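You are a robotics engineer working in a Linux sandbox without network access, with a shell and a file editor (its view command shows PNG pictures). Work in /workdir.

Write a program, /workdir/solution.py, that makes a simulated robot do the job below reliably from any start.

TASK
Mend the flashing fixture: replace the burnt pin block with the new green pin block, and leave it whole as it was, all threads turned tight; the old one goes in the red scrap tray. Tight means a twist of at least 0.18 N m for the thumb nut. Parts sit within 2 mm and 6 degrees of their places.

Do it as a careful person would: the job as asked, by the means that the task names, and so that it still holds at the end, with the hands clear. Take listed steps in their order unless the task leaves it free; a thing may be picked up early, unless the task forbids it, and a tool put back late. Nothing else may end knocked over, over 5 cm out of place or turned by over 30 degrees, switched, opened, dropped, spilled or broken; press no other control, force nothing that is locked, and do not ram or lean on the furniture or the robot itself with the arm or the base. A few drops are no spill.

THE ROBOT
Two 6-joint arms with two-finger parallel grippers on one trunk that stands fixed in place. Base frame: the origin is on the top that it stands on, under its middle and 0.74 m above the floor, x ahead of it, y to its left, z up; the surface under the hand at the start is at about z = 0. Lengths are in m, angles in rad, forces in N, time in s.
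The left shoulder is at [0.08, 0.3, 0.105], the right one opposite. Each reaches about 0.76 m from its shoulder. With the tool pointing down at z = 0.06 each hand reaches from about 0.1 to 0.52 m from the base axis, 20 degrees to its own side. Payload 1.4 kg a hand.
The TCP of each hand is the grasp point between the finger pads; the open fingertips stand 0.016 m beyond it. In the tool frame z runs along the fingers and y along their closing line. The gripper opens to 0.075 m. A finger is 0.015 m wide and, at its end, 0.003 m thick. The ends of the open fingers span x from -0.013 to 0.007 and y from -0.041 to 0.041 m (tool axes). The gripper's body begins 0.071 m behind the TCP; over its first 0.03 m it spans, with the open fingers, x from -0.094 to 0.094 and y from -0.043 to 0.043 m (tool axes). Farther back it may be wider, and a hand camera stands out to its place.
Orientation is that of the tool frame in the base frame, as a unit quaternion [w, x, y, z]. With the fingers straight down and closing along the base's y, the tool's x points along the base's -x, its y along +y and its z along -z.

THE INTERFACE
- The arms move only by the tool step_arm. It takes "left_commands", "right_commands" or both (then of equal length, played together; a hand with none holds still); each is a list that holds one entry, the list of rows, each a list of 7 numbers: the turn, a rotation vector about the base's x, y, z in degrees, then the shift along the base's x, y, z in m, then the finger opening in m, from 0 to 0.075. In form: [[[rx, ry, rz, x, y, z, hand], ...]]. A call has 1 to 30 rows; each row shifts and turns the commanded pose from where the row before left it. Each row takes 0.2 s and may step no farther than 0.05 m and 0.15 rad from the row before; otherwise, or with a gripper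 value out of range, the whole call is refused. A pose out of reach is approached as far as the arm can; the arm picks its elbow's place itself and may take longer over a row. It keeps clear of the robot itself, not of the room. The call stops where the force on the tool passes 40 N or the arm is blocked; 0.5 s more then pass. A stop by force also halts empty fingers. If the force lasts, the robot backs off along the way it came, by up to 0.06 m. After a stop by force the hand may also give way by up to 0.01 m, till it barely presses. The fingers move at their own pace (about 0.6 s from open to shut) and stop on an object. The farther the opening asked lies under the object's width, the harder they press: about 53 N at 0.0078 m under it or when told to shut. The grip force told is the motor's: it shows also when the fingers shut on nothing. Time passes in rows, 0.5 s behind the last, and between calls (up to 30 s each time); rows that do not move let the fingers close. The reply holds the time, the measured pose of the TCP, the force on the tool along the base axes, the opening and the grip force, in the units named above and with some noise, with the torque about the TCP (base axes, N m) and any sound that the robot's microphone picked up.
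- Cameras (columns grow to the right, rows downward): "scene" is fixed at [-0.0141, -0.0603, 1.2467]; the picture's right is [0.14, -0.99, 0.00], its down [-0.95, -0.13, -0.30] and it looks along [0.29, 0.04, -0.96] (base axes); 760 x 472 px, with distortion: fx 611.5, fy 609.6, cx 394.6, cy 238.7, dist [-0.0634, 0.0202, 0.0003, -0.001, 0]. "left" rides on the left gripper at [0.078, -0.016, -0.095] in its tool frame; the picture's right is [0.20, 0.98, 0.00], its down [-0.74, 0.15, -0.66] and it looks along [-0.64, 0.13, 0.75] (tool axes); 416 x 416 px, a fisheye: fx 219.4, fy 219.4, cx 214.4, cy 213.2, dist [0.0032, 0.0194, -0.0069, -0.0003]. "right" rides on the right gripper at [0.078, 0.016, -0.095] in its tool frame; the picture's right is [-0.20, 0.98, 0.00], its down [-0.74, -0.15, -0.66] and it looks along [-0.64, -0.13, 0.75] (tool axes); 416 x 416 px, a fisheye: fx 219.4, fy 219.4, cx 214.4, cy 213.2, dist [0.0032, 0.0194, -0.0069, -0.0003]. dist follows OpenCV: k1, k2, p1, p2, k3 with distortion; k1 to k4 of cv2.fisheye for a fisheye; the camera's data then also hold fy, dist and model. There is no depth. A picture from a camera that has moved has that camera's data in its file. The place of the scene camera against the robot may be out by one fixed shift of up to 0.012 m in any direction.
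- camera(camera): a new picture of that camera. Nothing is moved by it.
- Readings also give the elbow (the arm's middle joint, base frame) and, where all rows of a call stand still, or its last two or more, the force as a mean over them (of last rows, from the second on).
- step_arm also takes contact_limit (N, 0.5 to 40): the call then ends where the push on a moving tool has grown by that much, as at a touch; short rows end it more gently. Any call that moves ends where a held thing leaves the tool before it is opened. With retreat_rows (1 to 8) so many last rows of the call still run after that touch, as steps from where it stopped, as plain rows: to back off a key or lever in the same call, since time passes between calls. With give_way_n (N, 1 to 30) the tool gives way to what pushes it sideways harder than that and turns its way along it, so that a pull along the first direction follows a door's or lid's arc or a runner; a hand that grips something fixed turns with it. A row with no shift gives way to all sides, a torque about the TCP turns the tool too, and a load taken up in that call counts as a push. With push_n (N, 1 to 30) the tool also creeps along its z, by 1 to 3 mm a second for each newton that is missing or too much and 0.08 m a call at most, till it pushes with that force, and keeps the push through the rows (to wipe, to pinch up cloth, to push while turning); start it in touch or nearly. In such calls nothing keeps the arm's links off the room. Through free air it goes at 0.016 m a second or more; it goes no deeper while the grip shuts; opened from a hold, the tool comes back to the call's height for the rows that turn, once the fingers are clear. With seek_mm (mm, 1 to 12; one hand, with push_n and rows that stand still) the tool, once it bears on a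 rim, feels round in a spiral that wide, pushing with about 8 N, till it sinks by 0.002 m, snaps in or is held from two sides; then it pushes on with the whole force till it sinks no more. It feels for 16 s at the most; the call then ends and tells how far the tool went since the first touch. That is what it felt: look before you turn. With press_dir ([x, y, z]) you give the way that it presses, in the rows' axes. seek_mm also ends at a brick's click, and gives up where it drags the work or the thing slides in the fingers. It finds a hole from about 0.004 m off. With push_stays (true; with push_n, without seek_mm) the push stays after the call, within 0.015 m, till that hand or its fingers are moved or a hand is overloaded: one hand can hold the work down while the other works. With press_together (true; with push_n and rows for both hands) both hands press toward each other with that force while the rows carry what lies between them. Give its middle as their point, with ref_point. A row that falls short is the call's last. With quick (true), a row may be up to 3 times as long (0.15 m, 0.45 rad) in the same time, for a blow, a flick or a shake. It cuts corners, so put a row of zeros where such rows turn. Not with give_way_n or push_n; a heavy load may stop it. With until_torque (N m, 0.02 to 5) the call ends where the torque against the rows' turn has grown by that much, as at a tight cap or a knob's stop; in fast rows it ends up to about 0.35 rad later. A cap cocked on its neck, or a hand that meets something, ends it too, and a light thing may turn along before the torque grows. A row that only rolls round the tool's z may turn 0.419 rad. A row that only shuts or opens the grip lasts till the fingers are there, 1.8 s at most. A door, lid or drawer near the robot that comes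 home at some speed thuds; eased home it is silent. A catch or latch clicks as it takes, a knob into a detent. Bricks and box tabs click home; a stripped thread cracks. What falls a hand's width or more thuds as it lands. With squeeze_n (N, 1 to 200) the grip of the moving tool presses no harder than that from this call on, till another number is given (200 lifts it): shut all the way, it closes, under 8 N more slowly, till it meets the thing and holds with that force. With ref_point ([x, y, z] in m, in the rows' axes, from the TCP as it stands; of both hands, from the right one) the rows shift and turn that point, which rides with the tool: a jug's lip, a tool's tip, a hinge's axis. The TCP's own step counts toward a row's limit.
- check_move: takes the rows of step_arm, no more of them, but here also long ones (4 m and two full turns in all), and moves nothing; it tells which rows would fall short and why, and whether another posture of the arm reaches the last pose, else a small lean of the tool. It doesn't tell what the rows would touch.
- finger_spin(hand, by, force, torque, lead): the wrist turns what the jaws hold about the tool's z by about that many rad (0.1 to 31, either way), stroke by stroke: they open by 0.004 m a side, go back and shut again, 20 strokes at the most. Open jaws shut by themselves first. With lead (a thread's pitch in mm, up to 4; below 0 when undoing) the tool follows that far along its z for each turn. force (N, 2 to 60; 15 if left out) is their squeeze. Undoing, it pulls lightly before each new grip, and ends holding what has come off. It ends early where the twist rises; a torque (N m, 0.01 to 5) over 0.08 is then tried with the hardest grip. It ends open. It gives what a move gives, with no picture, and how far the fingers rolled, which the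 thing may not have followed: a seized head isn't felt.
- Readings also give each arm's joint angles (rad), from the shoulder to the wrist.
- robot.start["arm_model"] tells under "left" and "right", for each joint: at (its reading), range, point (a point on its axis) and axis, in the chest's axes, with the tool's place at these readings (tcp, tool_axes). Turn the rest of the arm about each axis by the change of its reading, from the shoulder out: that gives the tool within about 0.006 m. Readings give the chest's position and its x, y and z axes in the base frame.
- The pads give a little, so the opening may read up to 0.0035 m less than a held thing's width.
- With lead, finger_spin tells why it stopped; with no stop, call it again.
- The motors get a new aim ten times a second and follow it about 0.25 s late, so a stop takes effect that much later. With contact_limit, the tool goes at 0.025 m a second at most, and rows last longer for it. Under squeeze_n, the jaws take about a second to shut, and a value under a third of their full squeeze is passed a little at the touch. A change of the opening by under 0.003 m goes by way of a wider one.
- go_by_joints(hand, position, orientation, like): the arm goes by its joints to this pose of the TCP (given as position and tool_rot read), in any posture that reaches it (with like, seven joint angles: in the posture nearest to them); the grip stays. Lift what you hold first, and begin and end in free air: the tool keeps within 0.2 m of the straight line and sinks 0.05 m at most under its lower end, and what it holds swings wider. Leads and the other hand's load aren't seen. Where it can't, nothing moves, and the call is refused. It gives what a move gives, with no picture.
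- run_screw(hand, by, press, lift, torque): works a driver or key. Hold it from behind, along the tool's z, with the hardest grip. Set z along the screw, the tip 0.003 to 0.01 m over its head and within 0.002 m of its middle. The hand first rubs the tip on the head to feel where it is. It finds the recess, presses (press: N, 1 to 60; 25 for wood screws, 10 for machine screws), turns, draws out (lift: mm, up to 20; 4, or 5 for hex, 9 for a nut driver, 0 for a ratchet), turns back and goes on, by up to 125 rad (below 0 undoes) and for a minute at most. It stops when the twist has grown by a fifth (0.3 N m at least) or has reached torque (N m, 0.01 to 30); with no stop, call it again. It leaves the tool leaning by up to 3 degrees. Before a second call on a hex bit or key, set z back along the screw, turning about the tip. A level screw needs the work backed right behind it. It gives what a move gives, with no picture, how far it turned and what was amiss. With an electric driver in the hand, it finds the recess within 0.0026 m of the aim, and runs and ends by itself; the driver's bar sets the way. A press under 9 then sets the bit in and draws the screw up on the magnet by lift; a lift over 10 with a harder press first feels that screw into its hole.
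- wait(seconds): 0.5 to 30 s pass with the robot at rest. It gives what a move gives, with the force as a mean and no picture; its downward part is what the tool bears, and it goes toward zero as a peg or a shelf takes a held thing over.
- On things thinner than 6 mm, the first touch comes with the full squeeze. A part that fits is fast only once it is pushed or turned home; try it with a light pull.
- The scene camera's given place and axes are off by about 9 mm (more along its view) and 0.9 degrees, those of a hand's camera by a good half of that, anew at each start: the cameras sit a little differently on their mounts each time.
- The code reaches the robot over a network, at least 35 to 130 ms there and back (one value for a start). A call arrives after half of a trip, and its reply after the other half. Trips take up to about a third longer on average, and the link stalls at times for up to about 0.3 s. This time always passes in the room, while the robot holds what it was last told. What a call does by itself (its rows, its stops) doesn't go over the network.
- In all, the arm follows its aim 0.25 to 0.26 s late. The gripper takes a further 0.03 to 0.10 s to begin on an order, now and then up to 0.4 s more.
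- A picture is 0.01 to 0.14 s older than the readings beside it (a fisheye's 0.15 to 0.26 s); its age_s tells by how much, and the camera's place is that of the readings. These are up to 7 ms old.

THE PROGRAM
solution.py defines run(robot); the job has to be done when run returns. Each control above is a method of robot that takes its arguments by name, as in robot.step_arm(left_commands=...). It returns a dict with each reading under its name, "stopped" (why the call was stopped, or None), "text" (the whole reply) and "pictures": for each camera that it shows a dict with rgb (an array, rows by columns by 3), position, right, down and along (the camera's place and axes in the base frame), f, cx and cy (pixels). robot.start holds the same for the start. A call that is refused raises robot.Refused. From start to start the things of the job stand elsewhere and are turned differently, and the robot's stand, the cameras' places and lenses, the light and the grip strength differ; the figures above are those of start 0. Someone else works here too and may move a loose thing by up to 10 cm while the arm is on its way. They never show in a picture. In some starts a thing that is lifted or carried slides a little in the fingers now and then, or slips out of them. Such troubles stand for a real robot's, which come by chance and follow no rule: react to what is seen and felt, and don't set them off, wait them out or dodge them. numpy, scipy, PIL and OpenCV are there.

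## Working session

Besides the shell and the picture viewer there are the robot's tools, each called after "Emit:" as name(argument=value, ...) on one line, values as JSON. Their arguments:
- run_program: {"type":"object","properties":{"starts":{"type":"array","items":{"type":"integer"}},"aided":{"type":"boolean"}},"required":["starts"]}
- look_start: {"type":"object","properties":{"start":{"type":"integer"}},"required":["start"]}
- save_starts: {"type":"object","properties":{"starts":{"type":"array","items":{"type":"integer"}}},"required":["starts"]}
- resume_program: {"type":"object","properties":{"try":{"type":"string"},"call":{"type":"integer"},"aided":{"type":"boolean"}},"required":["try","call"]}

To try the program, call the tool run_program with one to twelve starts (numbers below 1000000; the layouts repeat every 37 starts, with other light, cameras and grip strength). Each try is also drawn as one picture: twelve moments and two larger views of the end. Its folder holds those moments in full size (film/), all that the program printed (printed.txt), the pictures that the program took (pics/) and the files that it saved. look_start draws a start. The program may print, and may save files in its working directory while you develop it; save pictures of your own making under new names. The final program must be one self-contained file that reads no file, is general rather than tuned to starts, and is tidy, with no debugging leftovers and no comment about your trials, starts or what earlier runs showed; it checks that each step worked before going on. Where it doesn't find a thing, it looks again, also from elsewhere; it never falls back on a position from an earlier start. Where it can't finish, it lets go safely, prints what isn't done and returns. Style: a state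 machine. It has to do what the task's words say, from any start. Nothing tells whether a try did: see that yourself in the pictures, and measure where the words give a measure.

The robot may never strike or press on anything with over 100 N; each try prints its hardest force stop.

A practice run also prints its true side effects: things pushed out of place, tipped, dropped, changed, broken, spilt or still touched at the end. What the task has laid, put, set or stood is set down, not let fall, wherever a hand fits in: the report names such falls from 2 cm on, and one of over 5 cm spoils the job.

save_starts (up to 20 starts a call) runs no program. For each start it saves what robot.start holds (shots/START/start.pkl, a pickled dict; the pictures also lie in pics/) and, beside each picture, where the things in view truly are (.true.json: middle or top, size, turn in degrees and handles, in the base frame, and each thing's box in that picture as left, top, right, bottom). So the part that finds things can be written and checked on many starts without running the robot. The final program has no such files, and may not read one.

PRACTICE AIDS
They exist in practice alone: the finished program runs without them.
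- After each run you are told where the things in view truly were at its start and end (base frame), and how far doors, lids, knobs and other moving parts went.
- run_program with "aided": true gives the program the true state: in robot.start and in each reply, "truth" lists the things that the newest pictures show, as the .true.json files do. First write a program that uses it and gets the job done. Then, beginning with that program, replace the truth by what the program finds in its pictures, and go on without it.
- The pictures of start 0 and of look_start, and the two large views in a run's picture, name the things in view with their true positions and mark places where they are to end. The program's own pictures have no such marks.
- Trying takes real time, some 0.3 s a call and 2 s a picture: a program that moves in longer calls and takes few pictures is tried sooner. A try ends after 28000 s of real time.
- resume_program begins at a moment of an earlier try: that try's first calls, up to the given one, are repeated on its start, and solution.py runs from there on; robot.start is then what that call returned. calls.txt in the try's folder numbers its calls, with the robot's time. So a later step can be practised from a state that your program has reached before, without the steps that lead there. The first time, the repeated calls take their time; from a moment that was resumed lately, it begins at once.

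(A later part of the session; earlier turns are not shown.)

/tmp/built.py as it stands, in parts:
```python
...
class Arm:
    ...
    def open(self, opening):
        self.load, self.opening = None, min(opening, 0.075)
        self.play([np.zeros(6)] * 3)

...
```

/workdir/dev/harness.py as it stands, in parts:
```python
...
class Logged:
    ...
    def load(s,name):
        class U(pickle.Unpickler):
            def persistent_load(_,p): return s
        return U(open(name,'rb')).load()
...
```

Emit:
run_program(starts=[17,37,39,40,41,42,44,45,46,47,48,53], aided=true)

```text
start 17: the program ran to its end; ended at 1098 s after 546 calls; force stops 0; side effects: none; picture: runs/022_start17/film.png
truly, at the start (base frame, m): green pin block middle [0.173, 0.227, 0.009], turned 19.0 degrees; nest plate middle [0.3, 0.04, 0.037], turned -90.0 degrees; reference board middle [0.3, 0.04, 0.041], turned -90.0 degrees; red bridge middle [0.3, 0.04, 0.05], turned -90.0 degrees; thumb nut middle [0.3, 0.096, 0.066], turned -90.0 degrees; thumb nut middle [0.3, -0.016, 0.066], turned -90.0 degrees; burnt pin block middle [0.3, 0.04, 0.027], turned -90.0 degrees; red scrap tray top [0.321, -0.166, 0.004], turned -120.0 degrees; white plug middle [0.351, 0.295, 0.005], turned -90.0 degrees; white plug middle [0.351, 0.341, 0.005], turned -90.0 degrees; blue plug middle [0.348, 0.395, 0.005], turned -90.0 degrees; blue plug middle [0.347, 0.441, 0.005], turned -90.0 degrees; red scrap tray middle [0.321, -0.166, 0.014], turned -120.0 degrees; docked watch head middle [0.469, 0.47, 0.051], turned -20.0 degrees; white lead middle [0.229, 0.318, 0.002]; red plug middle [0.348, 0.495, 0.005], turned -90.0 degrees
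truly, at the end (base frame, m): green pin block middle [0.3, 0.04, 0.027], turned -90.0 degrees; nest plate middle [0.3, 0.04, 0.037], turned -90.0 degrees; reference board middle [0.301, 0.04, 0.041], turned -89.0 degrees; red bridge middle [0.3, 0.04, 0.05], turned -90.0 degrees; thumb nut middle [0.3, 0.096, 0.066], turned -8.0 degrees; thumb nut middle [0.3, -0.016, 0.066], turned 46.0 degrees; burnt pin block middle [0.322, -0.166, 0.013], turned -120.0 degrees; red scrap tray top [0.321, -0.166, 0.004], turned -120.0 degrees; white plug middle [0.351, 0.341, 0.005], turned -90.0 degrees; blue plug middle [0.348, 0.395, 0.005], turned -90.0 degrees; docked watch head middle [0.469, 0.47, 0.051], turned -20.0 degrees; blue plug middle [0.347, 0.441, 0.005], turned -90.0 degrees; red scrap tray middle [0.321, -0.166, 0.014], turned -120.0 degrees; white lead middle [0.229, 0.318, 0.002]; red plug middle [0.348, 0.495, 0.005], turned -90.0 degrees; blue lead middle [0.229, 0.418, 0.002]
grasp, left thumb nut: it does not come away
Done: the green pin block is fitted, both nuts are tight and the burnt block is in the tray.

start 37: the program ran to its end; ended at 1289 s after 614 calls; force stops 0; side effects: none; picture: runs/022_start37/film.png
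truly, at the start (base frame, m): green pin block middle [0.375, 0.138, 0.009], turned 143.0 degrees; nest plate middle [0.35, -0.01, 0.037], turned -90.0 degrees; reference board middle [0.35, -0.01, 0.041], turned -90.0 degrees; red bridge middle [0.35, -0.01, 0.05], turned -90.0 degrees; thumb nut middle [0.35, 0.046, 0.066], turned -90.0 degrees; thumb nut middle [0.35, -0.066, 0.066], turned -90.0 degrees; red scrap tray top [0.369, -0.185, 0.004], turned -98.0 degrees; white plug middle [0.401, 0.291, 0.005], turned -90.0 degrees; blue plug middle [0.398, 0.345, 0.005], turned -90.0 degrees; white plug middle [0.401, 0.245, 0.005], turned -90.0 degrees; blue plug middle [0.397, 0.391, 0.005], turned -90.0 degrees; red scrap tray middle [0.369, -0.185, 0.014], turned -98.0 degrees; white lead middle [0.279, 0.268, 0.002]; blue lead middle [0.279, 0.368, 0.002]; red plug middle [0.398, 0.445, 0.005], turned -90.0 degrees; red plug middle [0.397, 0.491, 0.005], turned -90.0 degrees
truly, at the end (base frame, m): nest plate middle [0.35, -0.01, 0.037], turned -90.0 degrees; reference board middle [0.35, -0.009, 0.041], turned -89.0 degrees; red bridge middle [0.35, -0.01, 0.05], turned -90.0 degrees; thumb nut middle [0.35, 0.046, 0.066], turned -83.0 degrees; thumb nut middle [0.35, -0.066, 0.066], turned -156.0 degrees; burnt pin block middle [0.372, -0.182, 0.013], turned -8.0 degrees; red scrap tray top [0.369, -0.185, 0.004], turned -98.0 degrees; white plug middle [0.401, 0.291, 0.005], turned -90.0 degrees; white plug middle [0.401, 0.245, 0.005], turned -90.0 degrees; blue plug middle [0.397, 0.391, 0.005], turned -90.0 degrees; white lead middle [0.279, 0.268, 0.002]; red scrap tray middle [0.369, -0.185, 0.014], turned -98.0 degrees; blue lead middle [0.279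, 0.368, 0.002]; red lead middle [0.279, 0.468, 0.002]; docked watch head middle [0.519, 0.512, 0.051], turned -20.0 degrees; green plug middle [0.398, 0.545, 0.005], turned -90.0 degrees
Done: the green pin block is fitted, both nuts are tight and the burnt block is in the tray.

start 39: the program ran to its end; ended at 1236 s after 607 calls; force stops 0; side effects: none; picture: runs/022_start39/film.png
truly, at the start (base frame, m): green pin block middle [0.399, 0.057, 0.009], turned -17.0 degrees; nest plate middle [0.3, -0.01, 0.037], turned -90.0 degrees; reference board middle [0.3, -0.01, 0.041], turned -90.0 degrees; red bridge middle [0.3, -0.01, 0.05], turned -90.0 degrees; thumb nut middle [0.3, 0.046, 0.066], turned -90.0 degrees; thumb nut middle [0.3, -0.066, 0.066], turned -90.0 degrees; burnt pin block middle [0.3, -0.01, 0.027], turned -90.0 degrees; red scrap tray top [0.211, -0.201, 0.004], turned -88.0 degrees; white plug middle [0.351, 0.291, 0.005], turned -90.0 degrees; blue plug middle [0.348, 0.345, 0.005], turned -90.0 degrees; white plug middle [0.351, 0.245, 0.005], turned -90.0 degrees; docked watch head middle [0.469, 0.42, 0.051], turned -20.0 degrees; blue plug middle [0.347, 0.391, 0.005], turned -90.0 degrees; red plug middle [0.348, 0.445, 0.005], turned -90.0 degrees; white lead middle [0.229, 0.268, 0.002]; blue lead middle [0.229, 0.368, 0.002]
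truly, at the end (base frame, m): green pin block middle [0.3, -0.01, 0.027], turned -90.0 degrees; nest plate middle [0.3, -0.01, 0.037], turned -90.0 degrees; reference board middle [0.301, -0.011, 0.041], turned -87.0 degrees; red bridge middle [0.3, -0.01, 0.05], turned -90.0 degrees; thumb nut middle [0.3, 0.046, 0.066], turned 40.0 degrees; thumb nut middle [0.3, -0.066, 0.066], turned 95.0 degrees; burnt pin block middle [0.214, -0.204, 0.013], turned -88.0 degrees; red scrap tray top [0.211, -0.201, 0.004], turned -88.0 degrees; white plug middle [0.351, 0.291, 0.005], turned -90.0 degrees; white plug middle [0.351, 0.245, 0.005], turned -90.0 degrees; docked watch head middle [0.469, 0.42, 0.051], turned -20.0 degrees; white lead middle [0.229, 0.268, 0.002]; blue lead middle [0.229, 0.368, 0.002]; red scrap tray middle [0.211, -0.201, 0.014], turned -88.0 degrees; red lead middle [0.229, 0.468, 0.002]; fixture leaflet middle [0.597, -0.127, 0.133], turned -95.0 degrees
Done: the green pin block is fitted, both nuts are tight and the burnt block is in the tray.

start 40: the program ran to its end; ended at 1215 s after 595 calls; force stops 0; side effects: none; picture: runs/022_start40/film.png
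truly, at the start (base frame, m): green pin block middle [0.246, 0.205, 0.009], turned -117.0 degrees; nest plate middle [0.3, 0.04, 0.037], turned -90.0 degrees; reference board middle [0.3, 0.04, 0.041], turned -90.0 degrees; red bridge middle [0.3, 0.04, 0.05], turned -90.0 degrees; thumb nut middle [0.3, 0.096, 0.066], turned -90.0 degrees; thumb nut middle [0.3, -0.016, 0.066], turned -90.0 degrees; burnt pin block middle [0.3, 0.04, 0.027], turned -90.0 degrees; red scrap tray top [0.29, -0.193, 0.004], turned -74.0 degrees; white plug middle [0.351, 0.295, 0.005], turned -90.0 degrees; white plug middle [0.351, 0.341, 0.005], turned -90.0 degrees; blue plug middle [0.348, 0.395, 0.005], turned -90.0 degrees; red scrap tray middle [0.29, -0.193, 0.014], turned -74.0 degrees; blue plug middle [0.347, 0.441, 0.005], turned -90.0 degrees; docked watch head middle [0.469, 0.47, 0.051], turned -20.0 degrees; white lead middle [0.229, 0.318, 0.002]; red plug middle [0.348, 0.495, 0.005], turned -90.0 degrees
truly, at the end (base frame, m): green pin block middle [0.3, 0.04, 0.027], turned -90.0 degrees; nest plate middle [0.3, 0.04, 0.037], turned -90.0 degrees; reference board middle [0.3, 0.04, 0.041], turned -89.0 degrees; red bridge middle [0.3, 0.04, 0.05], turned -90.0 degrees; thumb nut middle [0.3, 0.096, 0.066], turned -95.0 degrees; thumb nut middle [0.3, -0.016, 0.066], turned -97.0 degrees; burnt pin block middle [0.291, -0.198, 0.013], turned -164.0 degrees; red scrap tray top [0.29, -0.193, 0.004], turned -74.0 degrees; white plug middle [0.351, 0.295, 0.005], turned -90.0 degrees; white plug middle [0.351, 0.341, 0.005], turned -90.0 degrees; blue plug middle [0.348, 0.395, 0.005], turned -90.0 degrees; blue plug middle [0.347, 0.441, 0.005], turned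 -90.0 degrees; red scrap tray middle [0.29, -0.193, 0.014], turned -74.0 degrees; white lead middle [0.229, 0.318, 0.002]; red plug middle [0.348, 0.495, 0.005], turned -90.0 degrees; blue lead middle [0.229, 0.418, 0.002]
Done: the green pin block is fitted, both nuts are tight and the burnt block is in the tray.

start 41: the program ran to its end; ended at 729 s after 357 calls; force stops 0; side effects: none; picture: runs/022_start41/film.png
truly, at the start (base frame, m): green pin block middle [0.38, 0.086, 0.009], turned 32.0 degrees; nest plate middle [0.35, -0.06, 0.037], turned -90.0 degrees; reference board middle [0.35, -0.06, 0.041], turned -90.0 degrees; red bridge middle [0.35, -0.06, 0.05], turned -90.0 degrees; thumb nut middle [0.35, -0.004, 0.066], turned -90.0 degrees; thumb nut middle [0.35, -0.116, 0.066], turned -90.0 degrees; red scrap tray top [0.372, -0.277, 0.004], turned -99.0 degrees; blue plug middle [0.398, 0.295, 0.005], turned -90.0 degrees; red scrap tray middle [0.372, -0.277, 0.014], turned -99.0 degrees; blue plug middle [0.397, 0.341, 0.005], turned -90.0 degrees; white plug middle [0.401, 0.241, 0.005], turned -90.0 degrees; red plug middle [0.398, 0.395, 0.005], turned -90.0 degrees; white plug middle [0.401, 0.195, 0.005], turned -90.0 degrees; docked watch head middle [0.519, 0.37, 0.051], turned -20.0 degrees; blue lead middle [0.279, 0.318, 0.002]; red plug middle [0.397, 0.441, 0.005], turned -90.0 degrees
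truly, at the end (base frame, m): green pin block middle [0.35, -0.06, 0.027], turned -90.0 degrees; nest plate middle [0.253, -0.065, 0.003], turned -89.0 degrees; reference board middle [0.279, 0.062, 0.004], turned -89.0 degrees; red bridge middle [0.181, -0.065, 0.01], turned -90.0 degrees; thumb nut middle [0.224, 0.047, 0.007], turned 86.0 degrees; thumb nut middle [0.284, -0.176, 0.007], turned -63.0 degrees; burnt pin block middle [0.375, -0.277, 0.013], turned -99.0 degrees; red scrap tray top [0.372, -0.277, 0.004], turned -99.0 degrees; blue plug middle [0.398, 0.295, 0.005], turned -90.0 degrees; white plug middle [0.401, 0.241, 0.005], turned -90.0 degrees; blue plug middle [0.397, 0.341, 0.005], turned -90.0 degrees; white plug middle [0.401, 0.195, 0.005], turned -90.0 degrees; red plug middle [0.398, 0.395, 0.005], turned -90.0 degrees; docked watch head middle [0.519, 0.37, 0.051], turned -20.0 degrees; blue lead middle [0.279, 0.318, 0.002]; white lead middle [0.279, 0.218, 0.002]
grasp, nest plate: it does not come away
pick, nest plate: it does not show under the hand
pick, nest plate: it does not show under the hand

start 42: the program ran to its end; ended at 560 s after 272 calls; force stops 0; side effects: fx block is still touched; picture: runs/022_start42/film.png
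truly, at the start (base frame, m): green pin block middle [0.327, 0.204, 0.009], turned 120.0 degrees; nest plate middle [0.3, 0.04, 0.037], turned -90.0 degrees; reference board middle [0.3, 0.04, 0.041], turned -90.0 degrees; red bridge middle [0.3, 0.04, 0.05], turned -90.0 degrees; thumb nut middle [0.3, 0.096, 0.066], turned -90.0 degrees; thumb nut middle [0.3, -0.016, 0.066], turned -90.0 degrees; red scrap tray top [0.39, -0.157, 0.004], turned -98.0 degrees; white plug middle [0.351, 0.295, 0.005], turned -90.0 degrees; white plug middle [0.351, 0.341, 0.005], turned -90.0 degrees; blue plug middle [0.348, 0.395, 0.005], turned -90.0 degrees; red scrap tray middle [0.39, -0.157, 0.014], turned -98.0 degrees; blue plug middle [0.347, 0.441, 0.005], turned -90.0 degrees; docked watch head middle [0.469, 0.47, 0.051], turned -20.0 degrees; white lead middle [0.229, 0.318, 0.002]; red plug middle [0.348, 0.495, 0.005], turned -90.0 degrees; blue lead middle [0.229, 0.418, 0.002]
truly, at the end (base frame, m): green pin block middle [0.15, 0.169, 0.01], turned -90.0 degrees; nest plate middle [0.205, 0.022, 0.003], turned -90.0 degrees; reference board middle [0.221, 0.15, 0.004], turned -90.0 degrees; red bridge middle [0.133, 0.039, 0.01], turned -90.0 degrees; thumb nut middle [0.265, 0.188, 0.007], turned -63.0 degrees; thumb nut middle [0.246, -0.084, 0.007], turned -64.0 degrees; burnt pin block middle [0.393, -0.156, 0.013], turned -7.0 degrees; red scrap tray top [0.39, -0.157, 0.004], turned -98.0 degrees; white lead middle [0.229, 0.318, 0.002]; red scrap tray middle [0.39, -0.157, 0.014], turned -98.0 degrees; white plug middle [0.351, 0.295, 0.005], turned -90.0 degrees; blue lead middle [0.229, 0.418, 0.002]; white plug middle [0.351, 0.341, 0.005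], turned -90.0 degrees; fixture leaflet middle [0.567, -0.025, 0.133], turned -90.0 degrees
park, green pin block: it met nothing to rest on
park, green pin block: it met nothing to rest on
park, green pin block: it met nothing to rest on
park, green pin block: it met nothing to rest on
park, green pin block: it met nothing to rest on

start 44: the program ran to its end; ended at 1301 s after 669 calls; force stops 0; side effects: none; picture: runs/022_start44/film.png
truly, at the start (base frame, m): green pin block middle [0.215, -0.194, 0.009], turned -18.0 degrees; nest plate middle [0.3, -0.01, 0.037], turned -90.0 degrees; reference board middle [0.3, -0.01, 0.041], turned -90.0 degrees; red bridge middle [0.3, -0.01, 0.05], turned -90.0 degrees; thumb nut middle [0.3, 0.046, 0.066], turned -90.0 degrees; thumb nut middle [0.3, -0.066, 0.066], turned -90.0 degrees; burnt pin block middle [0.3, -0.01, 0.027], turned -90.0 degrees; red scrap tray top [0.398, -0.191, 0.004], turned -74.0 degrees; white plug middle [0.351, 0.291, 0.005], turned -90.0 degrees; white plug middle [0.351, 0.245, 0.005], turned -90.0 degrees; blue plug middle [0.348, 0.345, 0.005], turned -90.0 degrees; red scrap tray middle [0.398, -0.191, 0.014], turned -74.0 degrees; docked watch head middle [0.469, 0.42, 0.051], turned -20.0 degrees; blue plug middle [0.347, 0.391, 0.005], turned -90.0 degrees; red plug middle [0.348, 0.445, 0.005], turned -90.0 degrees; white lead middle [0.229, 0.268, 0.002]
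truly, at the end (base frame, m): green pin block middle [0.3, -0.01, 0.027], turned -90.0 degrees; nest plate middle [0.3, -0.01, 0.037], turned -90.0 degrees; reference board middle [0.301, -0.01, 0.041], turned -88.0 degrees; red bridge middle [0.3, -0.01, 0.05], turned -90.0 degrees; thumb nut middle [0.3, 0.046, 0.066], turned -120.0 degrees; thumb nut middle [0.3, -0.066, 0.066], turned -118.0 degrees; burnt pin block middle [0.4, -0.194, 0.013], turned -164.0 degrees; red scrap tray top [0.398, -0.191, 0.004], turned -74.0 degrees; white plug middle [0.351, 0.291, 0.005], turned -90.0 degrees; docked watch head middle [0.469, 0.42, 0.051], turned -20.0 degrees; red scrap tray middle [0.398, -0.191, 0.014], turned -74.0 degrees; fixture leaflet middle [0.588, -0.159, 0.133], turned -87.0 degrees; white lead middle [0.229, 0.268, 0.002]; blue lead middle [0.229, 0.368, 0.002]; red lead middle [0.229, 0.468, 0.002]; wiring chart middle [0.637, 0.518, 0.144], turned -90.0 degrees
verify, reference board: it does not sit in its place
Done: the green pin block is fitted, both nuts are tight and the burnt block is in the tray.

start 45: the program ran to its end; ended at 1112 s after 553 calls; force stops 0; side effects: none; picture: runs/022_start45/film.png
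truly, at the start (base frame, m): green pin block middle [0.369, 0.213, 0.009], turned -72.0 degrees; nest plate middle [0.3, 0.04, 0.037], turned -90.0 degrees; reference board middle [0.3, 0.04, 0.041], turned -90.0 degrees; red bridge middle [0.3, 0.04, 0.05], turned -90.0 degrees; thumb nut middle [0.3, 0.096, 0.066], turned -90.0 degrees; thumb nut middle [0.3, -0.016, 0.066], turned -90.0 degrees; burnt pin block middle [0.3, 0.04, 0.027], turned -90.0 degrees; red scrap tray top [0.245, -0.163, 0.004], turned -106.0 degrees; white plug middle [0.351, 0.295, 0.005], turned -90.0 degrees; white plug middle [0.351, 0.341, 0.005], turned -90.0 degrees; blue plug middle [0.348, 0.395, 0.005], turned -90.0 degrees; blue plug middle [0.347, 0.441, 0.005], turned -90.0 degrees; docked watch head middle [0.469, 0.47, 0.051], turned -20.0 degrees; white lead middle [0.229, 0.318, 0.002]; red plug middle [0.348, 0.495, 0.005], turned -90.0 degrees; red scrap tray middle [0.245, -0.163, 0.014], turned -106.0 degrees
truly, at the end (base frame, m): green pin block middle [0.3, 0.04, 0.027], turned -90.0 degrees; nest plate middle [0.3, 0.04, 0.037], turned -90.0 degrees; reference board middle [0.301, 0.04, 0.041], turned -92.0 degrees; red bridge middle [0.3, 0.04, 0.05], turned -90.0 degrees; thumb nut middle [0.3, 0.096, 0.066], turned -88.0 degrees; thumb nut middle [0.3, -0.016, 0.066], turned 53.0 degrees; burnt pin block middle [0.249, -0.165, 0.013], turned -16.0 degrees; red scrap tray top [0.245, -0.163, 0.004], turned -106.0 degrees; white plug middle [0.351, 0.295, 0.005], turned -90.0 degrees; white plug middle [0.351, 0.341, 0.005], turned -90.0 degrees; blue plug middle [0.348, 0.395, 0.005], turned -90.0 degrees; blue plug middle [0.347, 0.441, 0.005], turned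 -90.0 degrees; white lead middle [0.229, 0.318, 0.002]; red scrap tray middle [0.245, -0.163, 0.014], turned -106.0 degrees; blue lead middle [0.229, 0.418, 0.002]; fixture leaflet middle [0.547, -0.088, 0.133], turned -79.0 degrees
Done: the green pin block is fitted, both nuts are tight and the burnt block is in the tray.

start 46: the program ran to its end; ended at 1201 s after 589 calls; force stops 0; side effects: none; picture: runs/022_start46/film.png
truly, at the start (base frame, m): green pin block middle [0.285, 0.195, 0.009], turned -172.0 degrees; nest plate middle [0.35, 0.04, 0.037], turned -90.0 degrees; reference board middle [0.35, 0.04, 0.041], turned -90.0 degrees; red bridge middle [0.35, 0.04, 0.05], turned -90.0 degrees; thumb nut middle [0.35, 0.096, 0.066], turned -90.0 degrees; thumb nut middle [0.35, -0.016, 0.066], turned -90.0 degrees; red scrap tray top [0.269, -0.155, 0.004], turned -57.0 degrees; white plug middle [0.401, 0.295, 0.005], turned -90.0 degrees; white plug middle [0.401, 0.341, 0.005], turned -90.0 degrees; blue plug middle [0.398, 0.395, 0.005], turned -90.0 degrees; white lead middle [0.279, 0.318, 0.002]; blue plug middle [0.397, 0.441, 0.005], turned -90.0 degrees; blue lead middle [0.279, 0.418, 0.002]; red scrap tray middle [0.269, -0.155, 0.014], turned -57.0 degrees; docked watch head middle [0.519, 0.47, 0.051], turned -20.0 degrees; red plug middle [0.398, 0.495, 0.005], turned -90.0 degrees
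truly, at the end (base frame, m): green pin block middle [0.35, 0.04, 0.027], turned -90.0 degrees; nest plate middle [0.35, 0.04, 0.037], turned -90.0 degrees; reference board middle [0.351, 0.04, 0.041], turned -90.0 degrees; red bridge middle [0.35, 0.04, 0.05], turned -90.0 degrees; thumb nut middle [0.35, 0.096, 0.066], turned -50.0 degrees; thumb nut middle [0.35, -0.016, 0.066], turned -76.0 degrees; burnt pin block middle [0.273, -0.15, 0.013], turned -147.0 degrees; red scrap tray top [0.269, -0.155, 0.004], turned -57.0 degrees; white plug middle [0.401, 0.295, 0.005], turned -90.0 degrees; white plug middle [0.401, 0.341, 0.005], turned -90.0 degrees; blue plug middle [0.398, 0.395, 0.005], turned -90.0 degrees; white lead middle [0.279, 0.318, 0.002]; blue plug middle [0.397, 0.441, 0.005], turned -90.0 degrees; blue lead middle [0.279, 0.418, 0.002]; red scrap tray middle [0.269, -0.155, 0.014], turned -57.0 degrees; docked watch head middle [0.519, 0.47, 0.051], turned -20.0 degrees
Done: the green pin block is fitted, both nuts are tight and the burnt block is in the tray.

start 47: the program ran to its end; ended at 1148 s after 573 calls; force stops 0; side effects: none; picture: runs/022_start47/film.png
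truly, at the start (base frame, m): green pin block middle [0.4, 0.025, 0.009], turned 149.0 degrees; nest plate middle [0.3, 0.04, 0.037], turned -90.0 degrees; reference board middle [0.3, 0.04, 0.041], turned -90.0 degrees; red bridge middle [0.3, 0.04, 0.05], turned -90.0 degrees; thumb nut middle [0.3, 0.096, 0.066], turned -90.0 degrees; thumb nut middle [0.3, -0.016, 0.066], turned -90.0 degrees; burnt pin block middle [0.3, 0.04, 0.027], turned -90.0 degrees; red scrap tray top [0.272, -0.142, 0.004], turned -122.0 degrees; white plug middle [0.351, 0.295, 0.005], turned -90.0 degrees; white plug middle [0.351, 0.341, 0.005], turned -90.0 degrees; blue plug middle [0.348, 0.395, 0.005], turned -90.0 degrees; blue plug middle [0.347, 0.441, 0.005], turned -90.0 degrees; docked watch head middle [0.469, 0.47, 0.051], turned -20.0 degrees; white lead middle [0.229, 0.318, 0.002]; red plug middle [0.348, 0.495, 0.005], turned -90.0 degrees; blue lead middle [0.229, 0.418, 0.002]
truly, at the end (base frame, m): green pin block middle [0.3, 0.04, 0.027], turned -90.0 degrees; nest plate middle [0.3, 0.04, 0.037], turned -90.0 degrees; reference board middle [0.3, 0.041, 0.041], turned -89.0 degrees; red bridge middle [0.3, 0.04, 0.05], turned -90.0 degrees; thumb nut middle [0.3, 0.096, 0.066], turned -90.0 degrees; thumb nut middle [0.3, -0.016, 0.066], turned -140.0 degrees; burnt pin block middle [0.274, -0.144, 0.013], turned -122.0 degrees; red scrap tray top [0.272, -0.142, 0.004], turned -122.0 degrees; white plug middle [0.351, 0.295, 0.005], turned -90.0 degrees; white plug middle [0.351, 0.341, 0.005], turned -90.0 degrees; blue plug middle [0.348, 0.395, 0.005], turned -90.0 degrees; blue plug middle [0.347, 0.441, 0.005], turned -90.0 degrees; white lead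 middle [0.229, 0.318, 0.002]; docked watch head middle [0.469, 0.47, 0.051], turned -20.0 degrees; blue lead middle [0.229, 0.418, 0.002]; red scrap tray middle [0.272, -0.142, 0.014], turned -122.0 degrees
Done: the green pin block is fitted, both nuts are tight and the burnt block is in the tray.

start 48: the program ran to its end; ended at 1313 s after 634 calls; force stops 0; side effects: none; picture: runs/022_start48/film.png
truly, at the start (base frame, m): green pin block middle [0.451, 0.178, 0.009], turned -25.0 degrees; nest plate middle [0.35, 0.04, 0.037], turned -90.0 degrees; reference board middle [0.35, 0.04, 0.041], turned -90.0 degrees; red bridge middle [0.35, 0.04, 0.05], turned -90.0 degrees; thumb nut middle [0.35, 0.096, 0.066], turned -90.0 degrees; thumb nut middle [0.35, -0.016, 0.066], turned -90.0 degrees; red scrap tray top [0.371, -0.193, 0.004], turned -53.0 degrees; white plug middle [0.401, 0.295, 0.005], turned -90.0 degrees; white plug middle [0.401, 0.341, 0.005], turned -90.0 degrees; blue plug middle [0.398, 0.395, 0.005], turned -90.0 degrees; red scrap tray middle [0.371, -0.193, 0.014], turned -53.0 degrees; white lead middle [0.279, 0.318, 0.002]; blue plug middle [0.397, 0.441, 0.005], turned -90.0 degrees; blue lead middle [0.279, 0.418, 0.002]; docked watch head middle [0.519, 0.47, 0.051], turned -20.0 degrees; red plug middle [0.398, 0.495, 0.005], turned -90.0 degrees
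truly, at the end (base frame, m): nest plate middle [0.35, 0.04, 0.037], turned -90.0 degrees; reference board middle [0.35, 0.04, 0.041], turned -89.0 degrees; red bridge middle [0.35, 0.04, 0.05], turned -90.0 degrees; thumb nut middle [0.35, 0.096, 0.066], turned -54.0 degrees; thumb nut middle [0.35, -0.016, 0.066], turned -130.0 degrees; burnt pin block middle [0.371, -0.194, 0.013], turned -143.0 degrees; red scrap tray top [0.371, -0.193, 0.004], turned -53.0 degrees; white plug middle [0.401, 0.295, 0.005], turned -90.0 degrees; white plug middle [0.401, 0.341, 0.005], turned -90.0 degrees; blue plug middle [0.398, 0.395, 0.005], turned -90.0 degrees; red scrap tray middle [0.371, -0.193, 0.014], turned -53.0 degrees; white lead middle [0.279, 0.318, 0.002]; blue plug middle [0.397, 0.441, 0.005], turned -90.0 degrees; blue lead middle [0.279, 0.418, 0.002]; docked watch head middle [0.519, 0.562, 0.051], turned -20.0 degrees; fixture leaflet middle [0.626, 0.033, 0.133], turned -87.0 degrees
Done: the green pin block is fitted, both nuts are tight and the burnt block is in the tray.

start 53: the program ran to its end; ended at 1337 s after 674 calls; force stops 0; side effects: none; picture: runs/022_start53/film.png
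truly, at the start (base frame, m): green pin block middle [0.308, 0.113, 0.009], turned 103.0 degrees; nest plate middle [0.3, -0.06, 0.037], turned -90.0 degrees; reference board middle [0.3, -0.06, 0.041], turned -90.0 degrees; red bridge middle [0.3, -0.06, 0.05], turned -90.0 degrees; thumb nut middle [0.3, -0.004, 0.066], turned -90.0 degrees; thumb nut middle [0.3, -0.116, 0.066], turned -90.0 degrees; red scrap tray top [0.29, -0.233, 0.004], turned -91.0 degrees; docked watch head middle [0.469, 0.37, 0.051], turned -20.0 degrees; blue plug middle [0.348, 0.295, 0.005], turned -90.0 degrees; blue plug middle [0.347, 0.341, 0.005], turned -90.0 degrees; white plug middle [0.351, 0.241, 0.005], turned -90.0 degrees; white plug middle [0.351, 0.195, 0.005], turned -90.0 degrees; red plug middle [0.348, 0.395, 0.005], turned -90.0 degrees; red scrap tray middle [0.29, -0.233, 0.014], turned -91.0 degrees; docked watch head middle [0.469, 0.462, 0.051], turned -20.0 degrees; red plug middle [0.347, 0.441, 0.005], turned -90.0 degrees
truly, at the end (base frame, m): nest plate middle [0.3, -0.06, 0.037], turned -90.0 degrees; reference board middle [0.3, -0.059, 0.041], turned -89.0 degrees; red bridge middle [0.3, -0.06, 0.05], turned -90.0 degrees; thumb nut middle [0.3, -0.004, 0.066], turned 43.0 degrees; thumb nut middle [0.3, -0.116, 0.066], turned 100.0 degrees; burnt pin block middle [0.293, -0.231, 0.013], turned -91.0 degrees; red scrap tray top [0.29, -0.233, 0.004], turned -91.0 degrees; blue plug middle [0.348, 0.295, 0.005], turned -90.0 degrees; blue plug middle [0.347, 0.341, 0.005], turned -90.0 degrees; white plug middle [0.351, 0.241, 0.005], turned -90.0 degrees; red scrap tray middle [0.29, -0.233, 0.014], turned -91.0 degrees; white plug middle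 [0.351, 0.195, 0.005], turned -90.0 degrees; blue lead middle [0.229, 0.318, 0.002]; fixture leaflet middle [0.533, -0.123, 0.133], turned -97.0 degrees; white lead middle [0.229, 0.218, 0.002]; red lead middle [0.229, 0.418, 0.002]
the green pin block does not show clearly in the fingers
Done: the green pin block is fitted, both nuts are tight and the burnt block is in the tray.
```

```bash
cd /workdir; cut -c1-170 runs/022_start41/trace.txt | tail -42; echo; cut -c1-170 runs/022_start42/trace.txt | tail -28; cat dev/sv.py dev/lv.py
```

```text
    [180] lower True z-expected -2.8 xy [-1.73  1.11]
[175] park r red bridge 402s/21s [181.0, -65.0, 10.0] y-90.0 t0
[183] check r red bridge 402s/2s [181.0, -65.0, 10.0] y-90.0 t0
    [197] lower True z-expected -0.5 xy [0.74 1.09]
[184] pick r reference board 423s/30s [350.0, -60.0, 41.0] y-90.0 t0
[198] grasp r reference board 427s/8s [353.0, -57.0, 52.0] y-90.0 t0
    [206] lower True z-expected -3.2 xy [0.34 1.24]
[201] park r reference board 441s/25s [279.0, 62.0, 4.0] y-89.0 t0
[209] check r reference board 441s/2s [279.0, 62.0, 4.0] y-89.0 t0
[210] pick r nest plate 454s/20s [351.0, -60.0, 37.0] y-90.0 t0
grasp, nest plate: it does not come away
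[219] grasp r nest plate 464s/15s [349.0, -61.0, 60.0] y-90.0 t0
[223] recover r nest plate 466s/3s [349.0, -61.0, 60.0] y-90.0 t0
[225] pick r nest plate 468s/4s [349.0, -61.0, 60.0] y-90.0 t0
[227] find r nest plate 527s/102s [349.0, -61.0, 60.0] y-90.0 t0
pick, nest plate: it does not show under the hand
[243] pick r nest plate 539s/14s [349.0, -61.0, 60.0] y-90.0 t0
[247] recover r nest plate 542s/3s [349.0, -61.0, 60.0] y-90.0 t0
pick, nest plate: it does not show under the hand
[250] pick l nest plate 554s/12s [349.0, -61.0, 60.0] y-90.0 t0
[254] recover l nest plate 557s/4s [350.0, -60.0, 37.0] y-90.0 t0
[256] pick l nest plate 559s/4s [350.0, -60.0, 37.0] y-90.0 t0
[258] find l nest plate 564s/7s [350.0, -60.0, 37.0] y-90.0 t0
[261] pick r nest plate 580s/19s [350.0, -60.0, 37.0] y-90.0 t0
[269] grasp r nest plate 586s/10s [351.0, -59.0, 74.0] y-90.0 t1
    [277] lower True z-expected -0.4 xy [ 0.33 -0.38]
[272] park r nest plate 599s/21s [253.0, -65.0, 3.0] y-89.0 t0
[280] check r nest plate 599s/2s [253.0, -65.0, 3.0] y-89.0 t0
[281] pick r burnt pin block 614s/20s [350.0, -60.0, 27.0] y-90.0 t0
[290] grasp r burnt pin block 617s/7s [351.0, -58.0, 35.0] y-90.0 t0
    [300] lower True z-expected -3.6 xy [-0.47  0.2 ]
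[293] discard r burnt pin block 634s/29s [375.0, -277.0, 13.0] y-99.0 t0
[303] check r burnt pin block 634s/2s [375.0, -277.0, 13.0] y-99.0 t0
[305] pick l green pin block 644s/8s [380.0, 86.0, 9.0] y32.0 t0
[307] pick l green pin block 659s/22s [380.0, 86.0, 9.0] y32.0 t0
[316] grasp l green pin block 663s/8s [381.0, 84.0, 16.0] y31.0 t0
    [334] lower True z-expected -1.0 xy [-0.19 -0.89]
[319] seat l green pin block 692s/57s [350.0, -60.0, 27.0] y-90.0 t0
    [341] seat off [-0.06 -0.76] 0.0 q0.99 [ 0.14 -0.1 ] -0.3 q0.89 True
[337] verify l green pin block 699s/13s [350.0, -60.0, 27.0] y-90.0 t0
    [356] lower True z-expected -0.6 xy [0.69 0.22]
[342] pick r nest plate 729s/33s [253.0, -65.0, 3.0] y-89.0 t0

[204] check l nest plate 433s/2s [205.0, 22.0, 3.0] y-90.0 t0
[206] pick r burnt pin block 462s/29s [300.0, 40.0, 27.0] y-90.0 t0
[218] grasp r burnt pin block 466s/7s [301.0, 42.0, 36.0] y-90.0 t0
    [228] lower True z-expected -3.5 xy [-0.38  0.45]
[221] discard r burnt pin block 484s/32s [393.0, -156.0, 13.0] y-7.0 t0
[231] check r burnt pin block 484s/2s [393.0, -156.0, 13.0] y-7.0 t0
[233] pick l green pin block 493s/5s [327.0, 204.0, 9.0] y120.0 t0
[235] pick l green pin block 503s/17s [327.0, 204.0, 9.0] y120.0 t0
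[243] grasp l green pin block 507s/7s [330.0, 204.0, 18.0] y121.0 t1
    [251] lower False z-expected -3.9 xy [1.79 2.81]
park, green pin block: it met nothing to rest on
[246] park l green pin block 521s/23s [154.0, 169.0, 10.0] y-89.0 t1
[251] recover l green pin block 523s/3s [156.0, 169.0, 43.0] y-89.0 t0
    [256] lower False z-expected -4.1 xy [1.13 2.87]
park, green pin block: it met nothing to rest on
[252] park l green pin block 530s/13s [154.0, 169.0, 9.0] y-89.0 t0
[256] recover l green pin block 532s/3s [157.0, 170.0, 43.0] y-89.0 t0
    [261] lower False z-expected -3.9 xy [-0.38  2.05]
park, green pin block: it met nothing to rest on
[257] park l green pin block 539s/13s [152.0, 167.0, 9.0] y-90.0 t0
[261] recover l green pin block 541s/3s [154.0, 169.0, 42.0] y-89.0 t0
    [267] lower False z-expected -3.7 xy [-0.21  2.  ]
park, green pin block: it met nothing to rest on
[262] park l green pin block 550s/16s [152.0, 168.0, 9.0] y-90.0 t0
[267] recover l green pin block 552s/3s [153.0, 171.0, 44.0] y-89.0 t1
    [272] lower False z-expected -2.9 xy [-2.51  2.48]
park, green pin block: it met nothing to rest on
[268] park l green pin block 560s/12s [150.0, 169.0, 10.0] y-90.0 t1
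"""load a dumped state"""
from lib import *
import lib,builtins
def state(run,n):
    f=sorted(glob.glob(f'/workdir/runs/{run}/st/{n:04d}_*.pkl'))[0]
    class R:
        class Refused(Exception): pass
    class U(pickle.Unpickler):
        def persistent_load(_,p): return R()
    return U(open(f,'rb')).load()[0]
def picture(log,looks,n):
    L=[l for l in looks if l['n']==n][-1]; _,k,rep=log[n]
    p=Picture(rep['pictures'][k['camera']]); p.mask_hand(L['mount'],L['opening']); p.camera=L['camera']; return p
"""lv.py RUN cols scale l,t,r,b calls... : bearings as fitted in the run"""
from lib import *
from harness import load_log
run=sorted(glob.glob(f'/workdir/runs/{sys.argv[1]}*'))[0]; log=load_log(run); looks=pickle.load(open(run+'/looks.pkl','rb'))
cols=int(sys.argv[2]); S=float(sys.argv[3]); l,t,r,b=[int(int(x)*S) for x in sys.argv[4].split(',')]; want=[]
for a in sys.argv[5:]:
    x=list(map(int,a.split('-'))); want+=range(x[0],x[-1]+1)
ims=[]
for L in looks:
    if L['n'] in want:
        n,k,rep=log[L['n']]; p=Picture(rep['pictures'][k['camera']]); f=type('F',(),dict(pixels=L['pixels'],met=L['met'])) if L['pixels'] is not None else None
        im=draw(p,[f],S)[t:b,l:r].copy(); cv2.putText(im,str(L['n']),(3,14),0,.5,(255,255,0),1); ims.append(im); s=np.sqrt(np.diag(L['doubt']))
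        print(L['n'],L['hand'][0],f"q{L['quality']:.2f}/{L['count']}",'step',L['step'][:3]*1000,L['step'][3:]/DEG,'sig',s[:3]*1000,'z',round(L['tool'][2,3]*1000,1))
sheet(ims,cols)
```

```bash
cd /workdir/dev; cat lg.py; python3 lg.py 022_start42 246 257 | cut -c1-220; python3 lg.py 022_start41 219 226 | cut -c1-220
```

```text
import pickle,sys,glob,numpy as np
np.set_printoptions(precision=1,suppress=True,linewidth=220)
run=sorted(glob.glob(f'/workdir/runs/{sys.argv[1]}*'))[0]; log=pickle.load(open(run+'/log.pkl','rb')); a,b=int(sys.argv[2]),int(sys.argv[3]); off=int(sys.argv[4]) if len(sys.argv)>4 else 0
for i in range(a-off,min(b+1-off,len(log))):
    n,k,r=log[i]
    if n=='camera': print(i+off,'camera',k['camera']); continue
    h=k.get('hand') or ('left' if 'left_commands' in k else 'right'); rows=np.array(k.get(h+'_commands',[[[0]*7]])[0])
    o={x:v for x,v in k.items() if 'commands' not in x and x!='hand'}
    print(i+off,n[:4],h[0],len(rows),rows[:,3:6].sum(0)*1000,rows[:,:3].sum(0),round(rows[-1,6],3),o or '','->',f"{r['time_s']:.1f}",np.array(r[h+'_position'])*1000,'F',np.array(r[h+'_wrist_force']),'op',r[h+'_opening'],r['stopped'] or '',r.get('fingers rolled',''),r.get('sound',''))
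246 camera left
247 step l 30 [-175.1  -40.1   22.3] [  -0.9   -5.9 -196. ] 0.0  -> 515.0 [155.6 161.3  54.8] F [ 0.7 -0.7  0. ] op 0.0412   
248 step l 4 [-12.9  -2.3   0.3] [ -0.5  -0.3 -14. ] 0.0  -> 516.4 [143.6 159.2  54.7] F [-0.1 -0.5  0. ] op 0.0412   
249 camera left
250 step l 5 [  0.5  -0.5 -27. ] [-0.1 -0.1 -0. ] 0.0  -> 518.3 [142.7 161.7  27.7] F [-0.5  0.6  0.7] op 0.0412   
251 step l 11 [  0.   -0.1 -18. ] [0. 0. 0.] 0.0 {'contact_limit': 4} -> 521.1 [142.4 161.5  22.5] F [-0.3  0.8  3.1] op 0.0412   
252 step l 6 [ 2.   2.8 35.2] [0.3 0.7 0.5] 0.0  -> 523.0 [145.9 163.   56.6] F [-0.9 -0.8 -0.8] op 0.0412   
253 step l 4 [-2.  -2.5  9.8] [-0.3 -0.7 -0.5] 0.0  -> 525.2 [141.5 158.5  66.1] F [-0.1  1.  -0.5] op 0.0412   
254 camera left
255 step l 6 [  0.9   0.3 -26.9] [-0.   0.1  0.2] 0.0  -> 527.4 [142.1 161.6  39.9] F [0.3 0.  0.4] op 0.0412   
256 step l 11 [ -0.   -0.1 -18. ] [ 0.  0. -0.] 0.0 {'contact_limit': 4} -> 530.2 [142.6 162.   22.6] F [-0.8 -0.2  0.3] op 0.0412   
257 step l 6 [ 1.4  2.9 35.2] [-0.1  0.9  0.4] 0.0  -> 532.0 [145.9 163.2  56.4] F [-0.4  0.4 -1.5] op 0.0412   
219 step r 6 [-0.3  0.3 -1.4] [-0.1  0.4 -0.1] 0.07  -> 454.4 [351.1 -61.5  47.9] F [0.6 0.2 1.1] op 0.0694   
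220 step r 6 [0. 0. 0.] [0. 0. 0.] 0.0 {'squeeze_n': 40} -> 457.0 [350.7 -60.7  47.1] F [-2.2 -1.4 -0.4] op 0.0491   
221 step r 13 [-0.4  0.5 39.9] [-0.1  0.1  0. ] 0.0 {'contact_limit': 14} -> 460.2 [350.5 -60.1  82.3] F [ 0.1  0.6 -2.2] op 0.0491   
222 step r 7 [  0.1  -0.  -41. ] [-0.   0.1 -0. ] 0.0  -> 462.4 [348.  -63.9  61.6] F [-1.2  5.5 33.2] op 0.0491   
223 step r 3 [0. 0. 0.] [0. 0. 0.] 0.07  -> 463.7 [351.  -60.6  45.9] F [-2.1 -0.9  0.7] op 0.0702   
224 step r 3 [0. 0. 0.] [0. 0. 0.] 0.07  -> 464.9 [351.  -60.6  45.9] F [-2.2 -1.4 -0.4] op 0.0702   
225 step r 5 [ 0.2  0.1 23.8] [-0.2  0.   0.1] 0.07  -> 466.5 [352.  -60.3  66.2] F [ 0.3 -0.8 -1.5] op 0.0702   
226 step r 5 [-0.1 -0.6 22.4] [ 0.4 -0.3 -0.1] 0.07  -> 468.2 [351.8 -60.3  89.3] F [ 0.4  0.9 -0.8] op 0.0702   
```

```bash
cd /workdir/dev; python3 - <<'EOF'
import pickle
log=pickle.load(open('../runs/022_start42/log.pkl','rb'))
for n in (250,251,252,256,261):
    t=log[n][2]['text']; print(n,[l[:260] for l in t.split('\n') if not l.startswith(('right','chest','left_t','left_o','left_g','left_f','left_e'))])
print(log[0][2]['arm_model']['left']['range'])
EOF
```

```text
250 ['time_s: 518.3', 'left_position: [0.1427, 0.1617, 0.0277]', 'left_wrist_force: [-0.5, 0.6, 0.7]', 'left_joint angles: [1.222, -0.483, 0.0, 2.569, 1.044, 1.504, -1.922]', "left joints allow a turn about the tool's z of: [0.0, -1.745]"]
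251 ['time_s: 521.1', 'left_position: [0.1424, 0.1615, 0.0225]', 'left_wrist_force: [-0.3, 0.8, 3.1]', 'left_joint angles: [1.223, -0.475, 0.0, 2.587, 1.016, 1.504, -1.92]', "left joints allow a turn about the tool's z of: [0.0, -1.745]"]
252 ['time_s: 523.0', 'left_position: [0.1459, 0.163, 0.0566]', 'left_wrist_force: [-0.9, -0.8, -0.8]', 'left_joint angles: [1.19, -0.51, 0.0, 2.464, 1.178, 1.497, -1.948]', "left joints allow a turn about the tool's z of: [0.0, -4.363]"]
256 ['time_s: 530.2', 'left_position: [0.1426, 0.162, 0.0226]', 'left_wrist_force: [-0.8, -0.2, 0.3]', 'left_joint angles: [1.213, -0.48, 0.0, 2.588, 1.019, 1.497, -1.932]', "left joints allow a turn about the tool's z of: [0.0, -1.745]"]
261 ['time_s: 539.3', 'left_position: [0.1408, 0.1611, 0.0226]', 'left_wrist_force: [0.7, 0.1, 0.1]', 'left_joint angles: [1.223, -0.482, 0.0, 2.59, 1.018, 1.496, -1.927]', "left joints allow a turn about the tool's z of: [0.0, -1.745]"]
[[-2.58309, 3.01942], [-1.53589, 2.05949], [0.0, 0.0], [0.03491, 3.05433], [-1.53589, 1.53589], [0.03491, 3.10669], [-2.05949, 2.05949]]
```

```bash
cd /workdir/dev; grep -n -B3 -A6 "does not come away" ../runs/022_start17/trace.txt | cut -c1-150; grep -n -B8 -A10 "does not sit" ../runs/022_start44/trace.txt | cut -c1-150;  grep -n -B3 -A10 "not show clearly" ../runs/022_start53/trace.txt | cut -c1-150
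```

```text
58-    [357] seat off [-0.48 -0.07] 0.2 q0.99 True
59-[355] verify l red bridge 680s/4s [300.0, 40.0, 50.0] y-90.0 t0
60-[357] pick l left thumb nut 697s/24s [181.0, -73.0, 7.0] y-105.0 t0 [184.0, 150.0, 7.0] y-89.0 t0
61:grasp, left thumb nut: it does not come away
62-[366] grasp l left thumb nut 704s/12s [181.0, -72.0, 7.0] y-105.0 t0 [184.0, 150.0, 7.0] y-89.0 t0
63-[370] recover l left thumb nut 706s/3s [181.0, -72.0, 7.0] y-105.0 t0 [184.0, 150.0, 7.0] y-89.0 t0
64-[372] check l left thumb nut 706s/2s [181.0, -72.0, 7.0] y-105.0 t0 [184.0, 150.0, 7.0] y-89.0 t0
65-[373] pick l left thumb nut 730s/31s [181.0, -72.0, 7.0] y-105.0 t0 [184.0, 150.0, 7.0] y-89.0 t0
66-[386] grasp l left thumb nut 734s/8s [182.0, -75.0, 13.0] y-105.0 t0 [184.0, 150.0, 7.0] y-89.0 t0
67-    [396] lower True z-expected -2.7 xy [-0.63  1.  ]
47-    [342] lower True z-expected -1.6 xy [ 0.16 -0.05]
48-[327] pick l reference board 668s/44s [248.0, 122.0, 4.0] y-60.0 t0
49-[347] grasp l reference board 672s/8s [249.0, 120.0, 12.0] y-61.0 t0
50-    [368] lower True z-expected -1.9 xy [ 0.14 -0.96]
51-[350] seat l reference board 702s/56s [302.0, -12.0, 42.0] y-90.0 t4
52-    [375] seat off [ 2.08 -2.36] -1.4 q0.80 [ 2.33 -1.85] -0.9 q0.81 False
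53-    [377] seat off [ 2.33 -1.85] -0.9 q0.81 [ 2.02 -2.47] -2.0 q0.84 False
54-    [379] seat off [ 2.02 -2.47] -2.0 q0.84 [ 2.36 -2.02] -1.5 q0.77 False
55:verify, reference board: it does not sit in its place
56-[371] verify l reference board 718s/27s [302.0, -12.0, 42.0] y-90.0 t4
57-[379] recover l reference board 722s/4s [302.0, -12.0, 42.0] y-90.0 t4
58-[381] check l reference board 722s/4s [302.0, -12.0, 42.0] y-90.0 t4
59-    [396] lower True z-expected -0.2 xy [ 0.57 -0.43]
60-[383] pick r reference board 751s/35s [303.0, -12.0, 42.0] y-89.0 t1
61-[397] grasp r reference board 755s/8s [305.0, -9.0, 53.0] y-89.0 t2
62-    [416] lower True z-expected -2.3 xy [-0.17  0.42]
63-[400] seat r reference board 781s/46s [301.0, -10.0, 41.0] y-88.0 t0
64-    [423] seat off [0.27 0.01] 2.6 q0.96 [ 0.41 -0.09] 3.2 q0.94 True
65-[419] verify r reference board 787s/10s [301.0, -10.0, 41.0] y-88.0 t0
41-[296] pick r green pin block 621s/22s [168.0, 66.0, 9.0] y-59.0 t0
42-[305] grasp r green pin block 626s/8s [169.0, 68.0, 16.0] y-60.0 t0
43-    [322] lower True z-expected -1.5 xy [-0.56 -0.13]
44:the green pin block does not show clearly in the fingers
45-[308] seat r green pin block 652s/49s [300.0, -60.0, 27.0] y-90.0 t0
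46-    [329] seat off [0.17 0.47] 0.0 q0.88 [ 0.54 -0.61] 0.1 q0.94 True
47-[325] verify r green pin block 658s/10s [300.0, -60.0, 27.0] y-90.0 t0
48-    [342] lower True z-expected -0.7 xy [-0.38 -0.49]
49-[329] pick r nest plate 680s/27s [207.0, -61.0, 3.0] y-90.0 t0
50-[343] grasp r nest plate 684s/7s [207.0, -61.0, 11.0] y-90.0 t0
51-    [359] lower True z-expected -2.1 xy [-0.15 -0.48]
52-[346] seat r nest plate 710s/50s [300.0, -60.0, 37.0] y-90.0 t0
53-    [364] seat off [ 0.31 -0.91] 0.2 q1.00 True
54-[362] verify r nest plate 712s/4s [300.0, -60.0, 37.0] y-90.0 t0
```

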